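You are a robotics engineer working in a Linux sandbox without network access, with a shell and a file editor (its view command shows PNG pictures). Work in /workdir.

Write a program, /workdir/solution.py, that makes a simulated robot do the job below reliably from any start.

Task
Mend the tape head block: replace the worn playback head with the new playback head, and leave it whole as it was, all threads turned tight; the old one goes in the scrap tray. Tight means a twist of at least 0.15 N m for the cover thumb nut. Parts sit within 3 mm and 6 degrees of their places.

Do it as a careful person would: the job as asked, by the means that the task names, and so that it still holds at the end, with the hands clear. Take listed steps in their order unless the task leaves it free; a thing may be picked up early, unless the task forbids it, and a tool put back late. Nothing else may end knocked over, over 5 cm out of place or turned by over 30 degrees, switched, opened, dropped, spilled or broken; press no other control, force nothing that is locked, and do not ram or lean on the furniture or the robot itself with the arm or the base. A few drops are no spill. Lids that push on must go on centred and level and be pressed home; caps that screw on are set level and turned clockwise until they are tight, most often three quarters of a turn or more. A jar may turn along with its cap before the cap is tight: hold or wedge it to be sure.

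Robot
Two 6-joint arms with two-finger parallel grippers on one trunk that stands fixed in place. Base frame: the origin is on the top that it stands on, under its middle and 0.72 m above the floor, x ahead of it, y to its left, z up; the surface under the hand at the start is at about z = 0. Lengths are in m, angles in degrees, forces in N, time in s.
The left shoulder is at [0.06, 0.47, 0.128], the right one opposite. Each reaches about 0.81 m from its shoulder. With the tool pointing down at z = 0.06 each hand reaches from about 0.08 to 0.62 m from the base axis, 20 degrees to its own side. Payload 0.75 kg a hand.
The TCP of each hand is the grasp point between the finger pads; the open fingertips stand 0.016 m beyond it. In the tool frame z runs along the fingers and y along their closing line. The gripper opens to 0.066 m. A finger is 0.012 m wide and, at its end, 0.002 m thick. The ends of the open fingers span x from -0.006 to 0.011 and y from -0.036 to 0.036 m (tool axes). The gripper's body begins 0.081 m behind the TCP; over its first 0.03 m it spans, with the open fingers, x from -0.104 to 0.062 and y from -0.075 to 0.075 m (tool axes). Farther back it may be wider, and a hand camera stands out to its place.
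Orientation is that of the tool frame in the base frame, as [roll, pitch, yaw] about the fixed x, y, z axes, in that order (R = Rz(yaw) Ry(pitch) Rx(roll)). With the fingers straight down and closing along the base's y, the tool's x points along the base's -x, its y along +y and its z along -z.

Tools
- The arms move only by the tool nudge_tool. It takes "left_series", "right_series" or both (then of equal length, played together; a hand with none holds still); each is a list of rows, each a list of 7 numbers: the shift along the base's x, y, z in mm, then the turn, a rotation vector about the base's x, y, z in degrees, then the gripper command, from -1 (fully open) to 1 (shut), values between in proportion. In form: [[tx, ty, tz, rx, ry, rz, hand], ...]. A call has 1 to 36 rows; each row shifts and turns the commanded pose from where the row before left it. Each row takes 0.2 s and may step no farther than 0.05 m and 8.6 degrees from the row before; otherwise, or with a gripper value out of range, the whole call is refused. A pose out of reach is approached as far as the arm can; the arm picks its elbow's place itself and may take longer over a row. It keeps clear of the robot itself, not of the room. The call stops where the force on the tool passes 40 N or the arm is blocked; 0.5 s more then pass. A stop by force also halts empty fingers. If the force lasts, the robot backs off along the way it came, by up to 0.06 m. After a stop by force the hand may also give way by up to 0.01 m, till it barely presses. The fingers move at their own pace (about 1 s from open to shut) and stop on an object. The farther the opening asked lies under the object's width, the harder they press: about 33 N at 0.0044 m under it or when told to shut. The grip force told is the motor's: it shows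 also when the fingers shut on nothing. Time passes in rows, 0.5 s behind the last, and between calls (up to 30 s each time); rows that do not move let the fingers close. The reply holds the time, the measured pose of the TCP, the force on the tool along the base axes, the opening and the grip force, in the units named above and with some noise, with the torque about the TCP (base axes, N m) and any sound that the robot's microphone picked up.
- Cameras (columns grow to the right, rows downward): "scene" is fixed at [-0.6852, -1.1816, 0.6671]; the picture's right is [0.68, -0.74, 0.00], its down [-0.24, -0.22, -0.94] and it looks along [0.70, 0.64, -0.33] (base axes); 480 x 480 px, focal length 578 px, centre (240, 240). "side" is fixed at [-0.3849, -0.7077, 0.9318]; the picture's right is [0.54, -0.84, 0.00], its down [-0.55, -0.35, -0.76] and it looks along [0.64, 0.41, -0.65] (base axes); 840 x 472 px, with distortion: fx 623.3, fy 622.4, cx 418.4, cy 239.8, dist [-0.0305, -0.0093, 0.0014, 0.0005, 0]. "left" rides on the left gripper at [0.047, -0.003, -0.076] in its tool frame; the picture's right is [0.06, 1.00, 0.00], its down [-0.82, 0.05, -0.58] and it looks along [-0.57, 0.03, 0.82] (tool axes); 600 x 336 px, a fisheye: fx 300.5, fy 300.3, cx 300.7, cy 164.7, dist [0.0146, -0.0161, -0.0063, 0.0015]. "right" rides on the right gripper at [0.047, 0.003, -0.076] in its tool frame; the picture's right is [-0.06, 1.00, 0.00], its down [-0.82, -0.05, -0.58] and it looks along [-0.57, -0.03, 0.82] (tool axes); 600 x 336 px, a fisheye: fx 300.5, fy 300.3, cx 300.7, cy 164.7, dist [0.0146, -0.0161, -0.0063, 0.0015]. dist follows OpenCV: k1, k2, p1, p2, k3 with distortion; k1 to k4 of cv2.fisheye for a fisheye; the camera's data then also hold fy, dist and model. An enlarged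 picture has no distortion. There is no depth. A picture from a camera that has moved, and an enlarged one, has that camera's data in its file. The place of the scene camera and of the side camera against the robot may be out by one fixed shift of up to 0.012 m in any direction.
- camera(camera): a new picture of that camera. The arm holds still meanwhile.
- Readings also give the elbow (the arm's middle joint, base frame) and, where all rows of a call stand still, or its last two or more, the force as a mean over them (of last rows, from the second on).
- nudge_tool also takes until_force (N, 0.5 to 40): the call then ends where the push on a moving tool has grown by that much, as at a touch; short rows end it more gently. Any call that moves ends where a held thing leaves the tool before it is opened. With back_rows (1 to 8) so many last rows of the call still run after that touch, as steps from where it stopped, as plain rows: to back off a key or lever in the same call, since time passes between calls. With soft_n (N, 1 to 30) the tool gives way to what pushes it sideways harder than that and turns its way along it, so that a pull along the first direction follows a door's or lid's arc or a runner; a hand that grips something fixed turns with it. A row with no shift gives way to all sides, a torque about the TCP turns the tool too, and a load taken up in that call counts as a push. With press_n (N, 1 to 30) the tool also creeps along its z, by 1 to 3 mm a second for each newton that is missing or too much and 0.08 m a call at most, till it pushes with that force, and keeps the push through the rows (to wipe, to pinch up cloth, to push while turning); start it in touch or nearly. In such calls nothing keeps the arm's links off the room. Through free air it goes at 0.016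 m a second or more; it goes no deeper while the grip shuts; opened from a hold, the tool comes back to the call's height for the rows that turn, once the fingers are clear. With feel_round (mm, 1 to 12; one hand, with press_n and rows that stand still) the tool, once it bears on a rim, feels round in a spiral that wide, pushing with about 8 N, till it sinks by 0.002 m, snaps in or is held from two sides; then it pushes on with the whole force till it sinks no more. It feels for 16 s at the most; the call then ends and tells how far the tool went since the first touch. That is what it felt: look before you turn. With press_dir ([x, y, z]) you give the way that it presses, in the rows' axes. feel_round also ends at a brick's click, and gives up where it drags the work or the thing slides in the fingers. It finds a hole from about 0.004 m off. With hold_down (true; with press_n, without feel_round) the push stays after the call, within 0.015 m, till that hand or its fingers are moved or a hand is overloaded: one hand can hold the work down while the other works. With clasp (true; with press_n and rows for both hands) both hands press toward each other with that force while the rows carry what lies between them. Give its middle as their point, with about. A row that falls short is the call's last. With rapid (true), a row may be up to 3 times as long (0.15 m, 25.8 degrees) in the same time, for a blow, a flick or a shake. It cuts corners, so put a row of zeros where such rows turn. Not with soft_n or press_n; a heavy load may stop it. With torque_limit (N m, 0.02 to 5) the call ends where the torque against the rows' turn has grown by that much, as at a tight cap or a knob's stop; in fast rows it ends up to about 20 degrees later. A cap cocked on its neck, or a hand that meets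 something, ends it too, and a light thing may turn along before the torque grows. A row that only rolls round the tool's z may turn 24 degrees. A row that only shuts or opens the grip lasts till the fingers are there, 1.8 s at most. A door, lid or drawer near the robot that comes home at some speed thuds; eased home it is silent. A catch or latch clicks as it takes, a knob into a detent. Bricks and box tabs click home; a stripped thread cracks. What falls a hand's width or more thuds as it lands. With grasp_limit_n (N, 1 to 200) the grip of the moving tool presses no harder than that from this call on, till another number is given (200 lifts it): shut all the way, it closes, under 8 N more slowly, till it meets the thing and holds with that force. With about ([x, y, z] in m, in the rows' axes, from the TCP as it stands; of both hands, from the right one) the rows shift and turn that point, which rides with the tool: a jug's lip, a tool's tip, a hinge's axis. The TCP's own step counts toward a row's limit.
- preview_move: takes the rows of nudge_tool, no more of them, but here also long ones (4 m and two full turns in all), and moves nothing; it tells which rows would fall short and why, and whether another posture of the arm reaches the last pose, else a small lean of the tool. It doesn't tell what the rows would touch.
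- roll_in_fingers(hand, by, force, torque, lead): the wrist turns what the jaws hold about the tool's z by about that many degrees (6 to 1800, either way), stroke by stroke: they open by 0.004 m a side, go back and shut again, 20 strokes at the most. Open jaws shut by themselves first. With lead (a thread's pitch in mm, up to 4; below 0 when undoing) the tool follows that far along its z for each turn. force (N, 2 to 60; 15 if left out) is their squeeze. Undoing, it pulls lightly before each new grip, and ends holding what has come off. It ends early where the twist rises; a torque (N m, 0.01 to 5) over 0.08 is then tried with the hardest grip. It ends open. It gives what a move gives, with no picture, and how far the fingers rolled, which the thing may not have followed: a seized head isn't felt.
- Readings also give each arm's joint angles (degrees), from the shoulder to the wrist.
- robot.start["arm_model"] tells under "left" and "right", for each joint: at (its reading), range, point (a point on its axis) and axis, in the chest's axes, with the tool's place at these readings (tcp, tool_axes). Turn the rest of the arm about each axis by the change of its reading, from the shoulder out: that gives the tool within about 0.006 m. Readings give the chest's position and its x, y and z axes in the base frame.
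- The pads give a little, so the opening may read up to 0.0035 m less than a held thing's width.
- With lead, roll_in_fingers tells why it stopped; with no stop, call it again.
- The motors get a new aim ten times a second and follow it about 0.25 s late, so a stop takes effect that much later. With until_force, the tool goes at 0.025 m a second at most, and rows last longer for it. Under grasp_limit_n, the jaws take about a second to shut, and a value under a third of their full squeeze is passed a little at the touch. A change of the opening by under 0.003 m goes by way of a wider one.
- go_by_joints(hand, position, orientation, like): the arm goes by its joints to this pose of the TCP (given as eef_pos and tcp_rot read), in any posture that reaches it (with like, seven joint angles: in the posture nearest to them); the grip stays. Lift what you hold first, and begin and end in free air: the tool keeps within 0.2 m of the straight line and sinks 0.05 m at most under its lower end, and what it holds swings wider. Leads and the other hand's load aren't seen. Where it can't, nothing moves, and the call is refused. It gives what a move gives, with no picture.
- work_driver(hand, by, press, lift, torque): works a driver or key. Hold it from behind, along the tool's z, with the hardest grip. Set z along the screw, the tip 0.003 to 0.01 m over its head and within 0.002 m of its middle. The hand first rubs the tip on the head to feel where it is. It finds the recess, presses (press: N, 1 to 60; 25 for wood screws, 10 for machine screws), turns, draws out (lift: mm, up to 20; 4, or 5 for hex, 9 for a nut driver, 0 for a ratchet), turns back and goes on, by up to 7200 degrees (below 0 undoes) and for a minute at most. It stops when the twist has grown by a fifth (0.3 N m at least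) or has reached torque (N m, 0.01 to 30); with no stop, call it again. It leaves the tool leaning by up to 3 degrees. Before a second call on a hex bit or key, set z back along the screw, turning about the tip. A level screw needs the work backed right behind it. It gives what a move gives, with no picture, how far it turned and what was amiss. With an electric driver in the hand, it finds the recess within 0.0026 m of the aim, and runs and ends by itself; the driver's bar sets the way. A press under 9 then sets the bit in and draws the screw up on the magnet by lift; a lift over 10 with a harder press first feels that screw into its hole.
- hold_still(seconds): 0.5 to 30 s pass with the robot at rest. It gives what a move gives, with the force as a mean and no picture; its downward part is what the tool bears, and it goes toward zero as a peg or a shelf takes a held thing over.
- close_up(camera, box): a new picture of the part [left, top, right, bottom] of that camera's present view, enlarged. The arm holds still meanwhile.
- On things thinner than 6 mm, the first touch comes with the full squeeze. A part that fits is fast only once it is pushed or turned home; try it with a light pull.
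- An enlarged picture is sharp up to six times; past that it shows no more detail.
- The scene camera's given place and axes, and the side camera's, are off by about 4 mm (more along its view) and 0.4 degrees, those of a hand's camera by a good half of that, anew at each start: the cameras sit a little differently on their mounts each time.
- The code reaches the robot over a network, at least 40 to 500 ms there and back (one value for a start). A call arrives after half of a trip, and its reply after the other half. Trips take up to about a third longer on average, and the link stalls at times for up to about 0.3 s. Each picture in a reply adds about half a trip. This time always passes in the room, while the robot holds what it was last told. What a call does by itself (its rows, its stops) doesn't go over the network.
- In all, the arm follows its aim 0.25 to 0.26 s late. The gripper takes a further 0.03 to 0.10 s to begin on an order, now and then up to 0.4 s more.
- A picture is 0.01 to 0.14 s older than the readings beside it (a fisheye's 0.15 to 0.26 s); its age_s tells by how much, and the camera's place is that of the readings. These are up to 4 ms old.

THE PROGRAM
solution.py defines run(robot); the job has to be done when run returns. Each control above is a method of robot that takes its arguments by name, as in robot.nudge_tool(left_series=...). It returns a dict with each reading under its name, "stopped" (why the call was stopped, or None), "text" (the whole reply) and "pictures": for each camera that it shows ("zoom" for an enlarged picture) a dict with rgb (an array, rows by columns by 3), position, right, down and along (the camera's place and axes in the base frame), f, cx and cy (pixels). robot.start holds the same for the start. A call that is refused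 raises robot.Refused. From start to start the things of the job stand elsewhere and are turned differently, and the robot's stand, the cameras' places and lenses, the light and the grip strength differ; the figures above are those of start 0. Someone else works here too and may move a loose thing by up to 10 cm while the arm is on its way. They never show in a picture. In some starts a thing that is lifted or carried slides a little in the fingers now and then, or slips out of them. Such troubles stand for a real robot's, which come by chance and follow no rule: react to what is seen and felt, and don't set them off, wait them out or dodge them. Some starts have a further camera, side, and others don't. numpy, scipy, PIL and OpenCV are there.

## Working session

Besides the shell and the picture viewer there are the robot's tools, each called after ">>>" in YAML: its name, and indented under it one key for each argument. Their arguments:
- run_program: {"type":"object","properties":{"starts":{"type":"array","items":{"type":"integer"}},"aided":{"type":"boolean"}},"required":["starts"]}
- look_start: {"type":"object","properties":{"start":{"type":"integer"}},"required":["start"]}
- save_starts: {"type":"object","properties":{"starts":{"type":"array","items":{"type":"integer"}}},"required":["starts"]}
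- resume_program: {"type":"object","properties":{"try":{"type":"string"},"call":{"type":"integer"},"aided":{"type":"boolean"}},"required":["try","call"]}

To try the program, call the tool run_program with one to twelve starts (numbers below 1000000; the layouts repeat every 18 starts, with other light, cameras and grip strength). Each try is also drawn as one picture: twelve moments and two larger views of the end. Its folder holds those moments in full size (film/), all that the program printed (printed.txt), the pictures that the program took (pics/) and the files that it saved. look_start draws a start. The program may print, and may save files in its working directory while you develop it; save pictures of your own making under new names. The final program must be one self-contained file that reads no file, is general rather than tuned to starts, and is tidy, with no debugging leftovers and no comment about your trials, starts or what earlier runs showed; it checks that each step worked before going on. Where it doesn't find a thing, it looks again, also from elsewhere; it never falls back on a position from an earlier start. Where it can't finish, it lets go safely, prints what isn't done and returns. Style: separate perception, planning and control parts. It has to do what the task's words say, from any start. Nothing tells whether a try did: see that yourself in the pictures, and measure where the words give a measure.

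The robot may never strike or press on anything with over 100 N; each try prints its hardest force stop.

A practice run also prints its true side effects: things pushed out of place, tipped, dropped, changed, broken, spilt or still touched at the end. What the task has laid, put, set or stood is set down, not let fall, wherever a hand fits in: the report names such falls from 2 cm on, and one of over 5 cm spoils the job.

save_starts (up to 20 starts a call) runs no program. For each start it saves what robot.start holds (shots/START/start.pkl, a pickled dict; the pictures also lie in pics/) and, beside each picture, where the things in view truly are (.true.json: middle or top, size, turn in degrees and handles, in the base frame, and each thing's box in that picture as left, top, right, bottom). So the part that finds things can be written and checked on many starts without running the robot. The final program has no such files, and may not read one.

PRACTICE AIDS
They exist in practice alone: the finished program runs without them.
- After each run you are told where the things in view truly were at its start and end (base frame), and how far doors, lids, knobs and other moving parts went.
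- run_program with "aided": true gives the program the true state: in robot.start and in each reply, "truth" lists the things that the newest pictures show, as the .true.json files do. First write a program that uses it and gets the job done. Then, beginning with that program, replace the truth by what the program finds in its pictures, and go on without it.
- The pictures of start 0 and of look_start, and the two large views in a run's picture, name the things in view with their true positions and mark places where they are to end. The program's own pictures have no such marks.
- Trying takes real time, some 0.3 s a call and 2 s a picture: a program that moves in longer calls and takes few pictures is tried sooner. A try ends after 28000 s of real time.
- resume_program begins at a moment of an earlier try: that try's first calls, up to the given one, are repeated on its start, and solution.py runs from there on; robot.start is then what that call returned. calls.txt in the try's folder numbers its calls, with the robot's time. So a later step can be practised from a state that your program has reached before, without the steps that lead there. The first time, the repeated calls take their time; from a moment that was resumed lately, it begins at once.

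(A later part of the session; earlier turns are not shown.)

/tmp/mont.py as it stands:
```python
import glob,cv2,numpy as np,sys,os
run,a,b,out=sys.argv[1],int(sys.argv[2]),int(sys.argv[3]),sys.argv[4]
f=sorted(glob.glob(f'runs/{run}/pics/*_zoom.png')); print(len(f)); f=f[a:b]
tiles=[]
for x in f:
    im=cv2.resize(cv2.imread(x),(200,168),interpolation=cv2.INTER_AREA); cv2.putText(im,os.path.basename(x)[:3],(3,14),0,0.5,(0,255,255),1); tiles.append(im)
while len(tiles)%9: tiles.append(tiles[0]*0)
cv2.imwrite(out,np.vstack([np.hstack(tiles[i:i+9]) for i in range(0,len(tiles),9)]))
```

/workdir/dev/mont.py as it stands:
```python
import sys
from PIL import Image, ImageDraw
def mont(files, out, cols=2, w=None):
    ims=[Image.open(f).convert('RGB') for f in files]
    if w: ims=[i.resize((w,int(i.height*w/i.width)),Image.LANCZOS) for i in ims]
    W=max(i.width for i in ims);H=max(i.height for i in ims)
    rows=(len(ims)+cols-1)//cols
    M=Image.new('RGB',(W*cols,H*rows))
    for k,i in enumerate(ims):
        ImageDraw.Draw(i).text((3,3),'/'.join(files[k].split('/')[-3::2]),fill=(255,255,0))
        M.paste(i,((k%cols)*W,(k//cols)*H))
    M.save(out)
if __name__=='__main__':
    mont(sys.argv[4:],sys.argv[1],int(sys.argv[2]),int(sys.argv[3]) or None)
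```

View /tmp/m329.png

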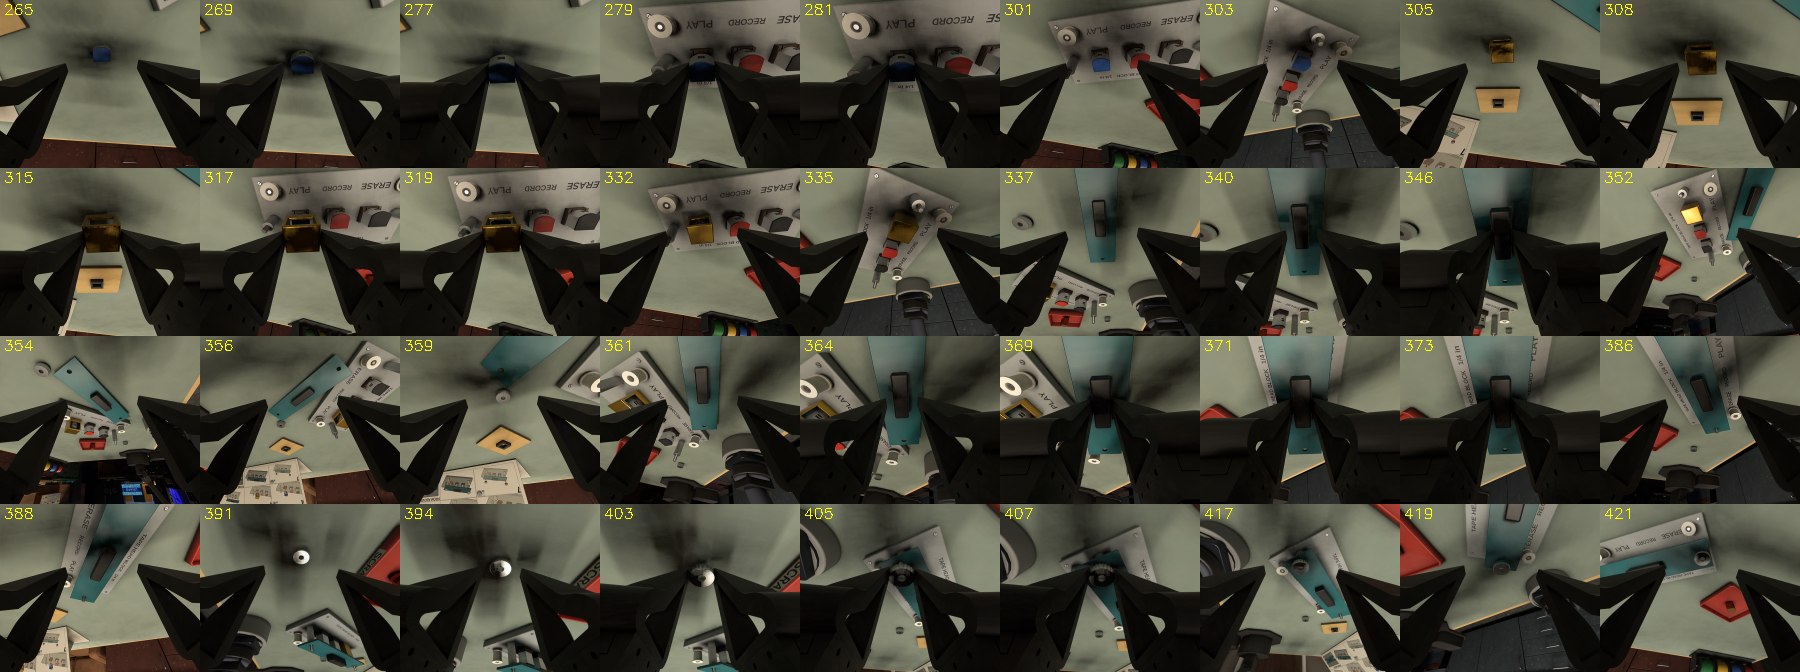

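View /tmp/m326.png

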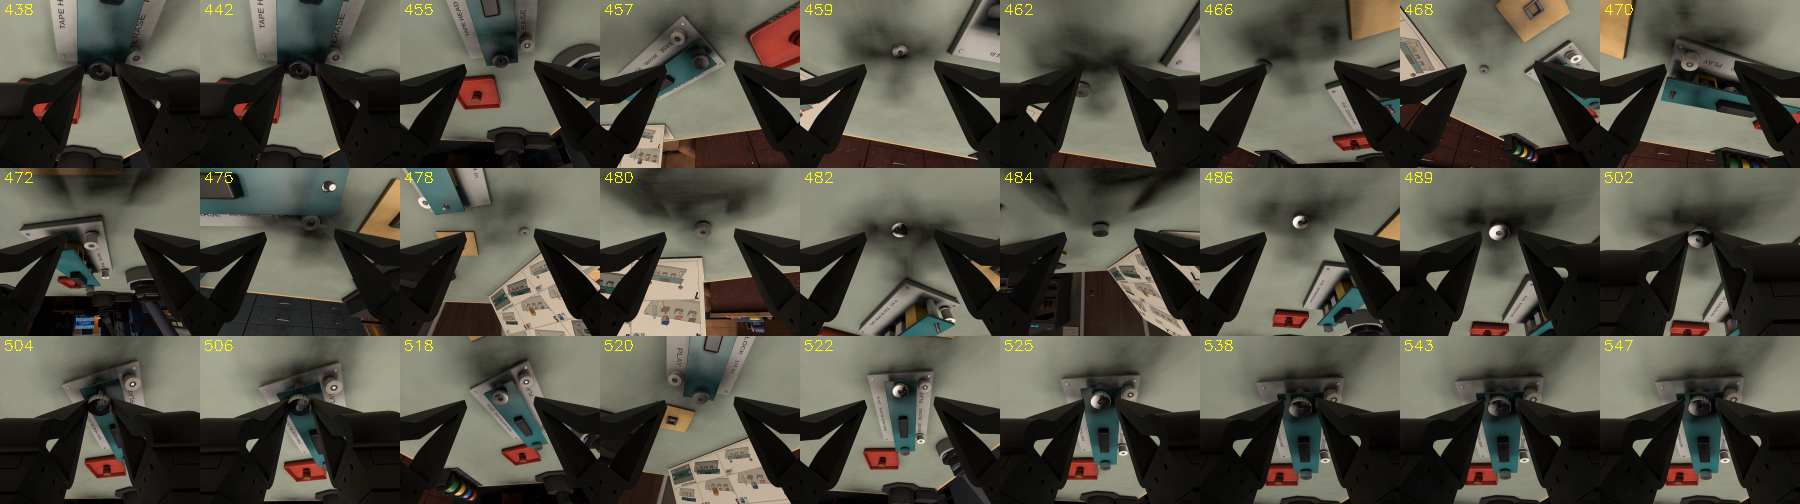

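View /tmp/m327.png

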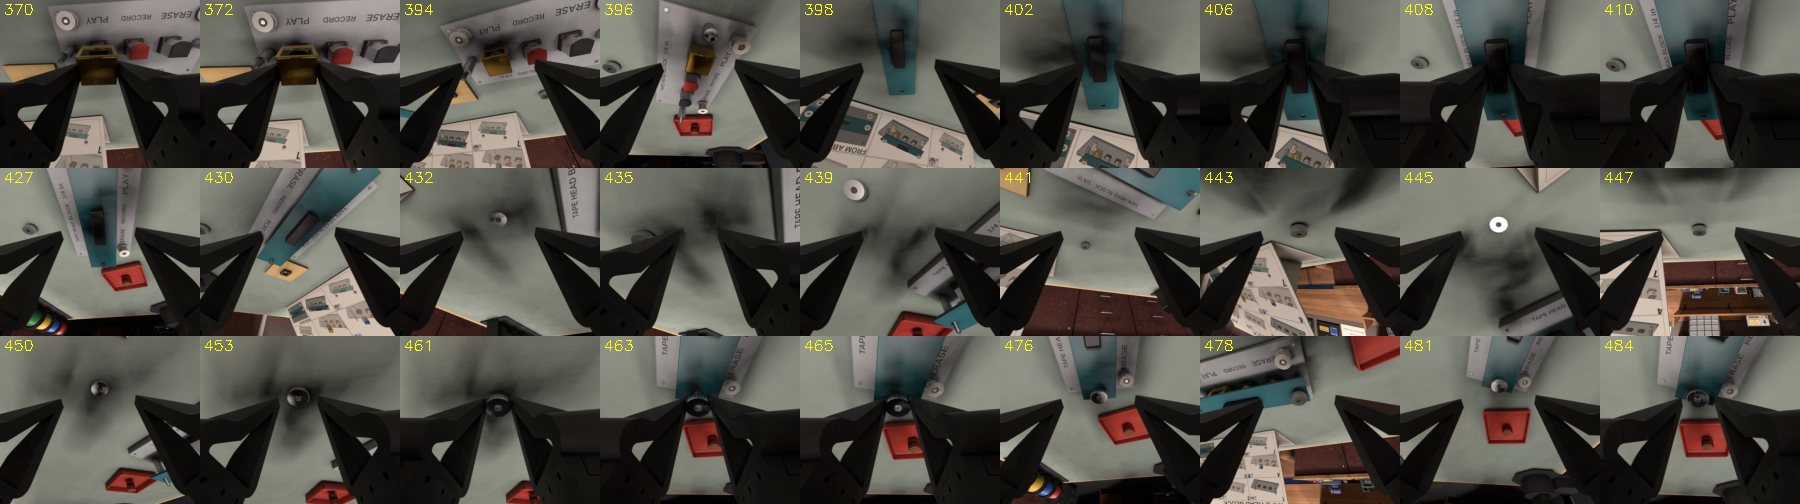

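View /tmp/m331.png

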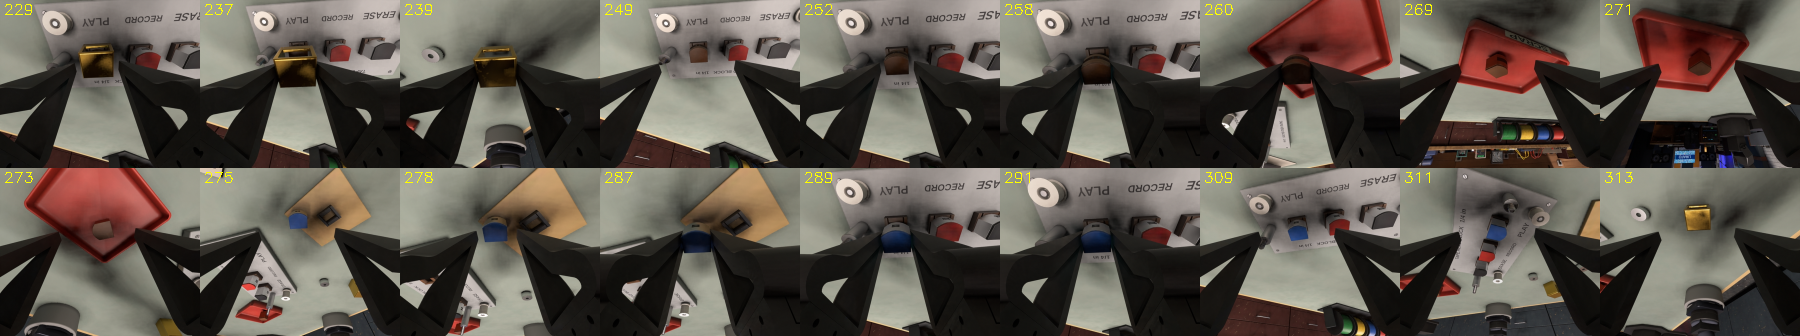

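>>> run_program:
  starts: [336,337,338,339,340,341,342,343,345,351,353,358]

```text
start 336: the program ran to its end; ended at 1016 s after 458 calls; force stops 0; side effects: none; picture: runs/047_start336/film.png
truly, at the start (base frame, m): head block plate middle [0.217, -0.097, 0.037], turned -138.0 degrees; tape guide middle [0.248, -0.012, 0.032], turned -138.0 degrees; tape guide middle [0.13, -0.12, 0.032], turned -138.0 degrees; hum shield middle [0.181, -0.129, 0.037], turned -138.0 degrees; head cover middle [0.217, -0.097, 0.067], turned -138.0 degrees; erase head middle [0.252, -0.064, 0.035], turned -138.0 degrees; record head middle [0.217, -0.097, 0.035], turned -138.0 degrees; playback head middle [0.351, -0.269, 0.016], turned -101.0 degrees; cover thumb nut middle [0.282, -0.037, 0.069], turned -138.0 degrees; cover thumb nut middle [0.152, -0.156, 0.069], turned -138.0 degrees; worn playback head middle [0.181, -0.129, 0.035], turned -138.0 degrees; scrap top [0.217, 0.114, 0.004], turned -102.0 degrees; scrap tray middle [0.217, 0.114, 0.011], turned -102.0 degrees; head block leaflet middle [0.56, -0.548, 0.133], turned -88.0 degrees; spare head board middle [0.209, -0.286, 0.009], turned -73.0 degrees
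truly, at the end (base frame, m): head block plate middle [0.217, -0.097, 0.037], turned -138.0 degrees; tape guide middle [0.248, -0.013, 0.032], turned -138.0 degrees; tape guide middle [0.13, -0.12, 0.032], turned -138.0 degrees; hum shield middle [0.182, -0.129, 0.037], turned -138.0 degrees; head cover middle [0.217, -0.096, 0.067], turned -138.0 degrees; erase head middle [0.252, -0.064, 0.035], turned -138.0 degrees; record head middle [0.217, -0.097, 0.035], turned -138.0 degrees; playback head middle [0.181, -0.129, 0.035], turned -138.0 degrees; cover thumb nut middle [0.282, -0.037, 0.069], turned -93.0 degrees; cover thumb nut middle [0.152, -0.156, 0.069], turned -37.0 degrees; worn playback head middle [0.202, 0.099, 0.02], turned -42.0 degrees; scrap top [0.217, 0.114, 0.004], turned -102.0 degrees; spare head board middle [0.209, -0.286, 0.009], turned -73.0 degrees; head block leaflet middle [0.56, -0.548, 0.133], turned -88.0 degrees
The first nut is tight: 0.30 N m.
The second nut is tight: 0.30 N m.
The head block is mended.

start 337: the program ran to its end; ended at 1182 s after 530 calls; force stops 0; side effects: none; picture: runs/047_start337/film.png
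truly, at the start (base frame, m): head block plate middle [0.175, -0.149, 0.037], turned -127.0 degrees; tape guide middle [0.191, -0.06, 0.032], turned -127.0 degrees; tape guide middle [0.094, -0.188, 0.032], turned -127.0 degrees; hum shield middle [0.146, -0.187, 0.037], turned -127.0 degrees; head cover middle [0.175, -0.149, 0.067], turned -127.0 degrees; erase head middle [0.204, -0.11, 0.035], turned -127.0 degrees; record head middle [0.175, -0.149, 0.035], turned -127.0 degrees; playback head middle [0.181, -0.392, 0.016], turned -47.0 degrees; cover thumb nut middle [0.229, -0.078, 0.069], turned -127.0 degrees; cover thumb nut middle [0.122, -0.219, 0.069], turned -127.0 degrees; worn playback head middle [0.146, -0.187, 0.035], turned -127.0 degrees; scrap top [0.245, 0.057, 0.004], turned -85.0 degrees; spare head board middle [0.304, -0.377, 0.009], turned -76.0 degrees; head block leaflet middle [0.528, -0.464, 0.133], turned -82.0 degrees; tall diffuser block middle [0.366, 0.486, -0.123], turned -86.0 degrees
truly, at the end (base frame, m): head block plate middle [0.175, -0.149, 0.037], turned -127.0 degrees; tape guide middle [0.191, -0.06, 0.032], turned -127.0 degrees; tape guide middle [0.094, -0.188, 0.032], turned -127.0 degrees; hum shield middle [0.146, -0.186, 0.037], turned -127.0 degrees; head cover middle [0.176, -0.148, 0.067], turned -127.0 degrees; erase head middle [0.204, -0.11, 0.035], turned -127.0 degrees; record head middle [0.175, -0.149, 0.035], turned -127.0 degrees; playback head middle [0.146, -0.187, 0.035], turned -128.0 degrees; cover thumb nut middle [0.229, -0.078, 0.069], turned -24.0 degrees; cover thumb nut middle [0.122, -0.219, 0.069], turned -81.0 degrees; worn playback head middle [0.236, 0.038, 0.02], turned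 -145.0 degrees; scrap top [0.245, 0.057, 0.004], turned -85.0 degrees; spare head board middle [0.304, -0.377, 0.009], turned -76.0 degrees; head block leaflet middle [0.528, -0.464, 0.133], turned -82.0 degrees
The first nut is tight: 0.29 N m.
The second nut is tight: 0.32 N m.
The head block is mended.

start 338: the program ran to its end; ended at 1035 s after 467 calls; force stops 0; side effects: none; picture: runs/047_start338/film.png
truly, at the start (base frame, m): head block plate middle [0.118, -0.163, 0.037], turned -86.0 degrees; tape guide middle [0.071, -0.087, 0.032], turned -86.0 degrees; tape guide middle [0.083, -0.246, 0.032], turned -86.0 degrees; hum shield middle [0.122, -0.211, 0.037], turned -86.0 degrees; head cover middle [0.118, -0.163, 0.067], turned -86.0 degrees; erase head middle [0.115, -0.116, 0.035], turned -86.0 degrees; record head middle [0.118, -0.163, 0.035], turned -86.0 degrees; playback head middle [0.311, -0.268, 0.016], turned 69.0 degrees; cover thumb nut middle [0.112, -0.076, 0.069], turned -86.0 degrees; cover thumb nut middle [0.125, -0.251, 0.069], turned -86.0 degrees; scrap top [0.293, 0.001, 0.004], turned 97.0 degrees; head block leaflet middle [0.499, -0.578, 0.133], turned -88.0 degrees; spare head board middle [0.231, -0.36, 0.009], turned -112.0 degrees
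truly, at the end (base frame, m): head block plate middle [0.118, -0.163, 0.037], turned -86.0 degrees; tape guide middle [0.071, -0.087, 0.032], turned -86.0 degrees; tape guide middle [0.083, -0.246, 0.032], turned -86.0 degrees; hum shield middle [0.121, -0.211, 0.037], turned -86.0 degrees; head cover middle [0.119, -0.163, 0.067], turned -86.0 degrees; erase head middle [0.114, -0.116, 0.035], turned -86.0 degrees; record head middle [0.118, -0.163, 0.035], turned -86.0 degrees; playback head middle [0.121, -0.211, 0.035], turned -86.0 degrees; cover thumb nut middle [0.112, -0.076, 0.069], turned -62.0 degrees; cover thumb nut middle [0.124, -0.251, 0.069], turned -56.0 degrees; worn playback head middle [0.294, 0.001, 0.02], turned -23.0 degrees; scrap top [0.293, 0.002, 0.004], turned 97.0 degrees; spare head board middle [0.231, -0.36, 0.009], turned -112.0 degrees; head block leaflet middle [0.499, -0.578, 0.133], turned -88.0 degrees
The first nut is tight: 0.33 N m.
The second nut is tight: 0.28 N m.
The head block is mended.

start 339: the program ran to its end; ended at 1163 s after 505 calls; force stops 0; side effects: none; picture: runs/047_start339/film.png
truly, at the start (base frame, m): head block plate middle [0.193, -0.057, 0.037], turned -106.0 degrees; tape guide middle [0.176, 0.031, 0.032], turned -106.0 degrees; tape guide middle [0.131, -0.123, 0.032], turned -106.0 degrees; hum shield middle [0.18, -0.103, 0.037], turned -106.0 degrees; head cover middle [0.193, -0.057, 0.067], turned -106.0 degrees; erase head middle [0.206, -0.011, 0.035], turned -106.0 degrees; record head middle [0.193, -0.057, 0.035], turned -106.0 degrees; playback head middle [0.36, -0.146, 0.016], turned 159.0 degrees; cover thumb nut middle [0.218, 0.027, 0.069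], turned -106.0 degrees; cover thumb nut middle [0.168, -0.142, 0.069], turned -106.0 degrees; worn playback head middle [0.18, -0.103, 0.035], turned -106.0 degrees; scrap top [0.212, 0.181, 0.004], turned -92.0 degrees; spare head board middle [0.248, -0.261, 0.009], turned -116.0 degrees; scrap tray middle [0.212, 0.181, 0.011], turned -92.0 degrees; head block leaflet middle [0.476, -0.407, 0.133], turned -81.0 degrees
truly, at the end (base frame, m): head block plate middle [0.192, -0.056, 0.037], turned -106.0 degrees; tape guide middle [0.174, 0.032, 0.032], turned -106.0 degrees; tape guide middle [0.131, -0.122, 0.032], turned -106.0 degrees; hum shield middle [0.179, -0.102, 0.037], turned -106.0 degrees; head cover middle [0.192, -0.055, 0.067], turned -106.0 degrees; erase head middle [0.205, -0.01, 0.035], turned -106.0 degrees; record head middle [0.192, -0.056, 0.035], turned -106.0 degrees; playback head middle [0.179, -0.103, 0.035], turned -106.0 degrees; cover thumb nut middle [0.216, 0.028, 0.069], turned -5.0 degrees; cover thumb nut middle [0.169, -0.141, 0.069], turned -24.0 degrees; worn playback head middle [0.213, 0.18, 0.02], turned -151.0 degrees; scrap top [0.212, 0.181, 0.004], turned -92.0 degrees; head block leaflet middle [0.476, -0.407, 0.133], turned -81.0 degrees; spare head board middle [0.248, -0.261, 0.009], turned -116.0 degrees; scrap tray middle [0.212, 0.181, 0.011], turned -92.0 degrees
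The first nut is tight: 0.28 N m.
The second nut is tight: 0.27 N m.
The head block is mended.

start 340: the program ran to its end; ended at 1478 s after 549 calls; force stops 0; side effects: none; picture: runs/047_start340/film.png
truly, at the start (base frame, m): head block plate middle [0.256, 0.013, 0.037], turned -85.0 degrees; tape guide middle [0.208, 0.089, 0.032], turned -85.0 degrees; tape guide middle [0.222, -0.07, 0.032], turned -85.0 degrees; hum shield middle [0.26, -0.035, 0.037], turned -85.0 degrees; head cover middle [0.256, 0.013, 0.067], turned -85.0 degrees; erase head middle [0.252, 0.061, 0.035], turned -85.0 degrees; record head middle [0.256, 0.013, 0.035], turned -85.0 degrees; playback head middle [0.343, -0.194, 0.011], turned 96.0 degrees; cover thumb nut middle [0.248, 0.1, 0.069], turned -85.0 degrees; cover thumb nut middle [0.263, -0.075, 0.069], turned -85.0 degrees; worn playback head middle [0.26, -0.035, 0.035], turned -85.0 degrees; scrap top [0.307, 0.207, 0.004], turned -85.0 degrees; scrap tray middle [0.307, 0.207, 0.011], turned -85.0 degrees; spare head board middle [0.268, -0.183, 0.009], turned -86.0 degrees
truly, at the end (base frame, m): head block plate middle [0.255, 0.012, 0.037], turned -85.0 degrees; tape guide middle [0.208, 0.089, 0.032], turned -85.0 degrees; tape guide middle [0.221, -0.071, 0.032], turned -85.0 degrees; hum shield middle [0.26, -0.035, 0.037], turned -85.0 degrees; head cover middle [0.256, 0.012, 0.067], turned -85.0 degrees; erase head middle [0.251, 0.06, 0.035], turned -85.0 degrees; record head middle [0.255, 0.012, 0.035], turned -85.0 degrees; playback head middle [0.259, -0.036, 0.035], turned -85.0 degrees; cover thumb nut middle [0.248, 0.1, 0.069], turned 10.0 degrees; cover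 thumb nut middle [0.262, -0.075, 0.069], turned 13.0 degrees; worn playback head middle [0.308, 0.205, 0.02], turned -144.0 degrees; scrap top [0.307, 0.207, 0.004], turned -85.0 degrees; scrap tray middle [0.307, 0.207, 0.011], turned -85.0 degrees; head block leaflet middle [0.605, -0.402, 0.133], turned -86.0 degrees; spare head board middle [0.268, -0.183, 0.009], turned -86.0 degrees
The first nut is tight: 0.30 N m.
The second nut is tight: 0.30 N m.
The head block is mended.

start 341: the program ran to its end; ended at 1187 s after 463 calls; force stops 0; side effects: none; picture: runs/047_start341/film.png
truly, at the start (base frame, m): head block plate middle [0.304, 0.001, 0.037], turned -26.0 degrees; tape guide middle [0.214, -0.001, 0.032], turned -26.0 degrees; tape guide middle [0.357, -0.072, 0.032], turned -26.0 degrees; hum shield middle [0.347, -0.021, 0.037], turned -26.0 degrees; head cover middle [0.304, 0.001, 0.067], turned -26.0 degrees; erase head middle [0.261, 0.022, 0.035], turned -26.0 degrees; record head middle [0.304, 0.001, 0.035], turned -26.0 degrees; playback head middle [0.344, 0.34, 0.016], turned -23.0 degrees; cover thumb nut middle [0.225, 0.04, 0.069], turned -26.0 degrees; cover thumb nut middle [0.382, -0.039, 0.069], turned -26.0 degrees; worn playback head middle [0.347, -0.021, 0.035], turned -26.0 degrees; scrap top [0.132, 0.147, 0.004], turned 124.0 degrees; spare head board middle [0.437, 0.279, 0.009], turned 45.0 degrees; scrap tray middle [0.132, 0.147, 0.011], turned 124.0 degrees
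truly, at the end (base frame, m): head block plate middle [0.303, 0.001, 0.037], turned -27.0 degrees; tape guide middle [0.214, 0.0, 0.032], turned -27.0 degrees; tape guide middle [0.356, -0.072, 0.032], turned -27.0 degrees; hum shield middle [0.346, -0.021, 0.037], turned -27.0 degrees; head cover middle [0.304, 0.001, 0.067], turned -27.0 degrees; erase head middle [0.261, 0.022, 0.035], turned -27.0 degrees; record head middle [0.303, 0.001, 0.035], turned -27.0 degrees; playback head middle [0.346, -0.021, 0.035], turned -27.0 degrees; cover thumb nut middle [0.225, 0.04, 0.069], turned 35.0 degrees; cover thumb nut middle [0.382, -0.039, 0.069], turned -32.0 degrees; worn playback head middle [0.133, 0.147, 0.02], turned -176.0 degrees; scrap top [0.132, 0.147, 0.004], turned 124.0 degrees; head block leaflet middle [0.441, 0.607, 0.133], turned 36.0 degrees; spare head board middle [0.437, 0.279, 0.009], turned 45.0 degrees
The first nut is tight: 0.37 N m.
The second nut is tight: 0.26 N m.
The head block is mended.

start 342: the program ran to its end; ended at 1260 s after 534 calls; force stops 0; side effects: none; picture: runs/047_start342/film.png
truly, at the start (base frame, m): head block plate middle [0.138, -0.105, 0.037], turned -97.0 degrees; tape guide middle [0.107, -0.021, 0.032], turned -97.0 degrees; tape guide middle [0.088, -0.18, 0.032], turned -97.0 degrees; hum shield middle [0.133, -0.153, 0.037], turned -97.0 degrees; head cover middle [0.138, -0.105, 0.067], turned -97.0 degrees; erase head middle [0.144, -0.057, 0.035], turned -97.0 degrees; record head middle [0.138, -0.105, 0.035], turned -97.0 degrees; playback head middle [0.318, -0.068, 0.016], turned 35.0 degrees; cover thumb nut middle [0.149, -0.018, 0.069], turned -97.0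 degrees; cover thumb nut middle [0.128, -0.192, 0.069], turned -97.0 degrees; scrap top [0.287, 0.104, 0.004], turned -101.0 degrees; spare head board middle [0.243, -0.31, 0.009], turned -89.0 degrees; head block leaflet middle [0.62, -0.521, 0.133], turned -89.0 degrees
truly, at the end (base frame, m): head block plate middle [0.139, -0.105, 0.037], turned -97.0 degrees; tape guide middle [0.107, -0.021, 0.032], turned -97.0 degrees; tape guide middle [0.088, -0.18, 0.032], turned -97.0 degrees; hum shield middle [0.133, -0.153, 0.037], turned -97.0 degrees; head cover middle [0.138, -0.106, 0.067], turned -96.0 degrees; erase head middle [0.144, -0.058, 0.035], turned -97.0 degrees; record head middle [0.139, -0.105, 0.035], turned -97.0 degrees; playback head middle [0.133, -0.153, 0.035], turned -97.0 degrees; cover thumb nut middle [0.149, -0.018, 0.069], turned -51.0 degrees; cover thumb nut middle [0.128, -0.193, 0.069], turned -30.0 degrees; worn playback head middle [0.289, 0.105, 0.02], turned -10.0 degrees; scrap top [0.287, 0.104, 0.004], turned -101.0 degrees; spare head board middle [0.243, -0.31, 0.009], turned -89.0 degrees; head block leaflet middle [0.62, -0.521, 0.133], turned -89.0 degrees
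truly, parts that move: brown carton front bottom flap turns from 90 (shut) to 0 (open) degrees: 0 at the start, 0 to 0 on the way, 0 at the end
The first nut is tight: 0.26 N m.
The second nut is tight: 0.29 N m.
The head block is mended.

start 343: the program ran to its end; ended at 1049 s after 476 calls; force stops 0; side effects: none; picture: runs/047_start343/film.png
truly, at the start (base frame, m): head block plate middle [0.346, 0.04, 0.037], turned 72.0 degrees; tape guide middle [0.36, -0.049, 0.032], turned 72.0 degrees; tape guide middle [0.41, 0.103, 0.032], turned 72.0 degrees; hum shield middle [0.361, 0.085, 0.037], turned 72.0 degrees; head cover middle [0.346, 0.04, 0.067], turned 72.0 degrees; erase head middle [0.331, -0.006, 0.035], turned 72.0 degrees; record head middle [0.346, 0.04, 0.035], turned 72.0 degrees; playback head middle [0.455, 0.161, 0.016], turned 143.0 degrees; cover thumb nut middle [0.318, -0.044, 0.069], turned 72.0 degrees; cover thumb nut middle [0.374, 0.123, 0.069], turned 72.0 degrees; worn playback head middle [0.361, 0.085, 0.035], turned 72.0 degrees; scrap top [0.128, 0.177, 0.004], turned 31.0 degrees; spare head board middle [0.396, 0.325, 0.009], turned 36.0 degrees; scrap tray middle [0.128, 0.177, 0.011], turned 31.0 degrees
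truly, at the end (base frame, m): head block plate middle [0.345, 0.04, 0.037], turned 72.0 degrees; tape guide middle [0.36, -0.048, 0.032], turned 72.0 degrees; tape guide middle [0.409, 0.104, 0.032], turned 72.0 degrees; hum shield middle [0.36, 0.085, 0.037], turned 72.0 degrees; head cover middle [0.345, 0.04, 0.067], turned 72.0 degrees; erase head middle [0.331, -0.005, 0.035], turned 72.0 degrees; record head middle [0.345, 0.04, 0.035], turned 72.0 degrees; playback head middle [0.36, 0.086, 0.035], turned 72.0 degrees; cover thumb nut middle [0.318, -0.043, 0.069], turned 144.0 degrees; cover thumb nut middle [0.372, 0.124, 0.069], turned -173.0 degrees; worn playback head middle [0.129, 0.176, 0.02], turned 0.0 degrees; scrap top [0.128, 0.177, 0.004], turned 31.0 degrees; spare head board middle [0.396, 0.325, 0.009], turned 36.0 degrees; scrap tray middle [0.128, 0.177, 0.011], turned 31.0 degrees
The first nut is tight: 0.27 N m.
The second nut is tight: 0.31 N m.
The head block is mended.

start 345: the program ran to its end; ended at 1352 s after 503 calls; force stops 0; side effects: none; picture: runs/047_start345/film.png
truly, at the start (base frame, m): head block plate middle [0.281, -0.115, 0.037], turned -98.0 degrees; tape guide middle [0.252, -0.03, 0.032], turned -98.0 degrees; tape guide middle [0.229, -0.189, 0.032], turned -98.0 degrees; hum shield middle [0.274, -0.163, 0.037], turned -98.0 degrees; head cover middle [0.281, -0.115, 0.067], turned -98.0 degrees; erase head middle [0.288, -0.068, 0.035], turned -98.0 degrees; record head middle [0.281, -0.115, 0.035], turned -98.0 degrees; playback head middle [0.318, -0.365, 0.011], turned 42.0 degrees; cover thumb nut middle [0.294, -0.028, 0.069], turned -98.0 degrees; cover thumb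 nut middle [0.268, -0.203, 0.069], turned -98.0 degrees; worn playback head middle [0.274, -0.163, 0.035], turned -98.0 degrees; scrap top [0.256, 0.117, 0.004], turned -80.0 degrees; scrap tray middle [0.256, 0.117, 0.011], turned -80.0 degrees; spare head board middle [0.328, -0.297, 0.009], turned -99.0 degrees; head block leaflet middle [0.562, -0.413, 0.133], turned -93.0 degrees
truly, at the end (base frame, m): head block plate middle [0.281, -0.115, 0.037], turned -98.0 degrees; tape guide middle [0.252, -0.03, 0.032], turned -98.0 degrees; tape guide middle [0.229, -0.189, 0.032], turned -98.0 degrees; hum shield middle [0.275, -0.163, 0.037], turned -98.0 degrees; head cover middle [0.282, -0.115, 0.067], turned -98.0 degrees; erase head middle [0.288, -0.068, 0.035], turned -98.0 degrees; record head middle [0.281, -0.115, 0.035], turned -98.0 degrees; playback head middle [0.274, -0.163, 0.035], turned -98.0 degrees; cover thumb nut middle [0.294, -0.028, 0.069], turned -86.0 degrees; cover thumb nut middle [0.269, -0.202, 0.069], turned -49.0 degrees; worn playback head middle [0.256, 0.117, 0.02], turned 40.0 degrees; scrap top [0.256, 0.117, 0.004], turned -80.0 degrees; spare head board middle [0.328, -0.297, 0.009], turned -99.0 degrees; head block leaflet middle [0.562, -0.413, 0.133], turned -93.0 degrees
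The first nut is tight: 0.27 N m.
The second nut is tight: 0.27 N m.
The head block is mended.

start 351: the program ran to its end; ended at 1193 s after 514 calls; force stops 0; side effects: none; picture: runs/047_start351/film.png
truly, at the start (base frame, m): head block plate middle [0.32, -0.02, 0.037], turned 32.0 degrees; tape guide middle [0.274, -0.097, 0.032], turned 32.0 degrees; tape guide middle [0.41, -0.013, 0.032], turned 32.0 degrees; hum shield middle [0.361, 0.005, 0.037], turned 32.0 degrees; head cover middle [0.32, -0.02, 0.067], turned 32.0 degrees; erase head middle [0.279, -0.045, 0.035], turned 32.0 degrees; record head middle [0.32, -0.02, 0.035], turned 32.0 degrees; playback head middle [0.388, 0.182, 0.011], turned 163.0 degrees; cover thumb nut middle [0.245, -0.066, 0.069], turned 32.0 degrees; cover thumb nut middle [0.395, 0.026, 0.069], turned 32.0 degrees; worn playback head middle [0.361, 0.005, 0.035], turned 32.0 degrees; scrap top [0.172, 0.137, 0.004], turned 96.0 degrees; spare head board middle [0.431, 0.256, 0.009], turned 50.0 degrees; scrap tray middle [0.172, 0.137, 0.011], turned 96.0 degrees
truly, at the end (base frame, m): head block plate middle [0.32, -0.019, 0.037], turned 32.0 degrees; tape guide middle [0.274, -0.097, 0.032], turned 32.0 degrees; tape guide middle [0.41, -0.012, 0.032], turned 32.0 degrees; hum shield middle [0.361, 0.006, 0.037], turned 32.0 degrees; head cover middle [0.32, -0.02, 0.067], turned 32.0 degrees; erase head middle [0.279, -0.045, 0.035], turned 32.0 degrees; record head middle [0.32, -0.019, 0.035], turned 32.0 degrees; playback head middle [0.361, 0.006, 0.035], turned 32.0 degrees; cover thumb nut middle [0.246, -0.066, 0.069], turned 51.0 degrees; cover thumb nut middle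 [0.395, 0.027, 0.069], turned -76.0 degrees; worn playback head middle [0.172, 0.137, 0.02], turned 6.0 degrees; scrap top [0.172, 0.137, 0.004], turned 96.0 degrees; head block leaflet middle [0.43, 0.62, 0.133], turned 35.0 degrees; spare head board middle [0.431, 0.256, 0.009], turned 50.0 degrees
truly, parts that move: brown carton left bottom flap turns from 90 (shut) to 0 (open) degrees: 0 at the start, 0 to 0 on the way, 0 at the end; brown carton front bottom flap turns from 90 (shut) to 0 (open) degrees: 0 at the start, 0 to 0 on the way, 0 at the end; brown carton back bottom flap turns from 90 (shut) to 0 (open) degrees: 0 at the start, 0 to 0 on the way, 0 at the end
Could not fit the cover yet: stopped in row 6 (right hand): the held thing left the tool; the commanded pose is now the measured one.
The first nut is tight: 0.32 N m.
The second nut is tight: 0.28 N m.
The head block is mended.

start 353: the program ran to its end; ended at 1349 s after 548 calls; force stops 0; side effects: none; picture: runs/047_start353/film.png
truly, at the start (base frame, m): head block plate middle [0.197, -0.034, 0.037], turned -99.0 degrees; tape guide middle [0.168, 0.051, 0.032], turned -99.0 degrees; tape guide middle [0.144, -0.107, 0.032], turned -99.0 degrees; hum shield middle [0.19, -0.082, 0.037], turned -99.0 degrees; head cover middle [0.197, -0.034, 0.067], turned -99.0 degrees; erase head middle [0.204, 0.013, 0.035], turned -99.0 degrees; record head middle [0.197, -0.034, 0.035], turned -99.0 degrees; playback head middle [0.09, -0.249, 0.011], turned -4.0 degrees; cover thumb nut middle [0.21, 0.053, 0.069], turned -99.0 degrees; cover thumb nut middle [0.184, -0.121, 0.069], turned -99.0 degrees; worn playback head middle [0.19, -0.082, 0.035],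 turned -99.0 degrees; scrap top [0.13, 0.179, 0.004], turned -73.0 degrees; head block leaflet middle [0.431, -0.36, 0.133], turned -85.0 degrees; spare head board middle [0.164, -0.234, 0.009], turned -60.0 degrees; scrap tray middle [0.13, 0.179, 0.011], turned -73.0 degrees
truly, at the end (base frame, m): head block plate middle [0.197, -0.034, 0.037], turned -99.0 degrees; tape guide middle [0.168, 0.051, 0.032], turned -99.0 degrees; tape guide middle [0.145, -0.107, 0.032], turned -99.0 degrees; hum shield middle [0.19, -0.081, 0.037], turned -99.0 degrees; head cover middle [0.198, -0.035, 0.067], turned -99.0 degrees; erase head middle [0.204, 0.013, 0.035], turned -99.0 degrees; record head middle [0.197, -0.034, 0.035], turned -99.0 degrees; playback head middle [0.19, -0.082, 0.035], turned -99.0 degrees; cover thumb nut middle [0.21, 0.053, 0.069], turned -69.0 degrees; cover thumb nut middle [0.184, -0.121, 0.069], turned -40.0 degrees; worn playback head middle [0.132, 0.177, 0.02], turned 16.0 degrees; scrap top [0.131, 0.179, 0.004], turned -73.0 degrees; head block leaflet middle [0.431, -0.36, 0.133], turned -85.0 degrees; spare head board middle [0.164, -0.234, 0.009], turned -60.0 degrees; scrap tray middle [0.131, 0.179, 0.011], turned -73.0 degrees
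The first nut is tight: 0.27 N m.
The second nut is tight: 0.33 N m.
The head block is mended.

start 358: the program ran to its end; ended at 1345 s after 501 calls; force stops 0; side effects: none; picture: runs/047_start358/film.png
truly, at the start (base frame, m): head block plate middle [0.256, 0.013, 0.037], turned -85.0 degrees; tape guide middle [0.208, 0.089, 0.032], turned -85.0 degrees; tape guide middle [0.222, -0.07, 0.032], turned -85.0 degrees; hum shield middle [0.26, -0.035, 0.037], turned -85.0 degrees; head cover middle [0.256, 0.013, 0.067], turned -85.0 degrees; erase head middle [0.252, 0.061, 0.035], turned -85.0 degrees; record head middle [0.256, 0.013, 0.035], turned -85.0 degrees; playback head middle [0.343, -0.194, 0.011], turned 96.0 degrees; cover thumb nut middle [0.248, 0.1, 0.069], turned -85.0 degrees; cover thumb nut middle [0.263, -0.075, 0.069], turned -85.0 degrees; worn playback head middle [0.26, -0.035, 0.035], turned -85.0 degrees; scrap top [0.307, 0.207, 0.004], turned -85.0 degrees; spare head board middle [0.268, -0.183, 0.009], turned -86.0 degrees; scrap tray middle [0.307, 0.207, 0.011], turned -85.0 degrees; head block leaflet middle [0.605, -0.402, 0.133], turned -86.0 degrees
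truly, at the end (base frame, m): head block plate middle [0.256, 0.013, 0.037], turned -85.0 degrees; tape guide middle [0.208, 0.089, 0.032], turned -85.0 degrees; tape guide middle [0.222, -0.07, 0.032], turned -85.0 degrees; hum shield middle [0.26, -0.035, 0.037], turned -85.0 degrees; head cover middle [0.256, 0.012, 0.067], turned -85.0 degrees; erase head middle [0.252, 0.061, 0.035], turned -85.0 degrees; record head middle [0.256, 0.013, 0.035], turned -85.0 degrees; playback head middle [0.26, -0.035, 0.035], turned -85.0 degrees; cover thumb nut middle [0.248, 0.101, 0.069], turned -48.0 degrees; cover thumb nut middle [0.263, -0.075, 0.069], turned -87.0 degrees; worn playback head middle [0.309, 0.206, 0.02], turned -144.0 degrees; scrap top [0.307, 0.207, 0.004], turned -85.0 degrees; scrap tray middle [0.307, 0.207, 0.011], turned -85.0 degrees; head block leaflet middle [0.605, -0.402, 0.133], turned -86.0 degrees; spare head board middle [0.268, -0.183, 0.009], turned -86.0 degrees
The first nut is tight: 0.29 N m.
The second nut is tight: 0.28 N m.
The head block is mended.
```

```bash
cd /workdir && python - <<'P'
import glob,cv2,numpy as np
tiles=[]
for d in sorted(glob.glob('runs/047_start*')):
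    f=sorted(glob.glob(d+'/pics/*.png'))
    for k in (-3,-1):
        im=cv2.imread(f[k]); im=cv2.resize(im,(320,269),interpolation=cv2.INTER_AREA)
        cv2.putText(im,d[-3:],(5,20),0,0.7,(0,255,255),2); tiles.append(im)
cv2.imwrite('/tmp/end047.png',np.vstack([np.hstack(tiles[i:i+6]) for i in range(0,24,6)]))
tiles=[]
for d in sorted(glob.glob('runs/04[67]_start*')):
    im=cv2.resize(cv2.imread(sorted(glob.glob(d+'/film/*.png'))[-1]),(300,300),interpolation=cv2.INTER_AREA)
    cv2.putText(im,d[-3:],(5,20),0,0.7,(0,255,255),2); tiles.append(im)
cv2.imwrite('/tmp/scene_end.png',np.vstack([np.hstack(tiles[i:i+6]) for i in range(0,24,6)]))
P
python /tmp/mont.py 046_start329 0 1 /tmp/x.png >/dev/null; python /tmp/mont.py 047_start351 -52 -25 /tmp/m351.png; cmp solution.py runs/047_start351/solution.py && cmp solution.py runs/046_start324/solution.py && echo same; grep -n "#" solution.py | grep -v "====" | cut -c1-170
```

```text
117
same
27:# Geometry
109:# Perception: models of the things
118:        self.edges = np.zeros((0, 14))  # point, tangent, two face normals, whether the surface is smooth, weight
119:        self.paint = np.zeros((0, 7))  # point, normal, area
120:        self.openings = []  # points across a face that is open, and its normal
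240:THREAD = 6 * MM  # how far a nut rises before it is free of its stud's thread
348:# Perception: pictures
351:# Hue, its leeway and the least saturation of each colour, all taken against the colour of the table.
429:# Perception: fitting models to pictures
633:# Perception: where the arms and the things are
874:PADS = flat(3 * MM, 0, 12.5 * MM)  # where the fingers bear on a part, in the tool's frame
957:        self.pushed = np.zeros(3)  # the way in which it was last pushed
1037:    TALL = 0.27  # the height allowed for a bright thing that is not known
1148:# Planning
1227:    HANDLING = 8.0  # the cost of setting a part down and taking it up again
1228:    CARRYING = 5.0  # the cost of a metre
1229:    SHOULDER_ROOM = 0.125  # how far the hand has to stay from the axis of its own shoulder
1496:# Control: the arms
1526:    FRICTION = np.array([0.18, 0.45, 0.48, 0.1, 0.22, 0.15])  # degrees by which a turning joint trails its command
1527:    BINDING = np.array([0.0, 1.5, 0.0, 0.0, 0.0, 0.0])  # degrees more for each metre of the hand's lever
1528:    DROOP = np.array([0.0, -2.7, -1.4, 0.0, 0.0, 0.0])  # degrees of sag for each metre of that lever
1529:    STIFFNESS = np.array([45.0, 230.0, 330.0, 10.0, 70.0, 10.0])  # N m for each radian
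1538:        self.trims = np.zeros((2, 6))  # what each joint has been found to need more, going back and forth
1822:# Control: looking
1827:    LOOKOUTS = ((0.22, 0.2, 0), (0.2, 0.27, -55), (0.24, 0.3, 40))  # x, y and heading of the left hand
2129:# Control: the job
2136:    TIGHT = 0.2  # N m beyond the wrist's friction, with a margin over what the nuts need
2137:    TIGHT_ENOUGH = 0.26  # N m at which to stop turning
```

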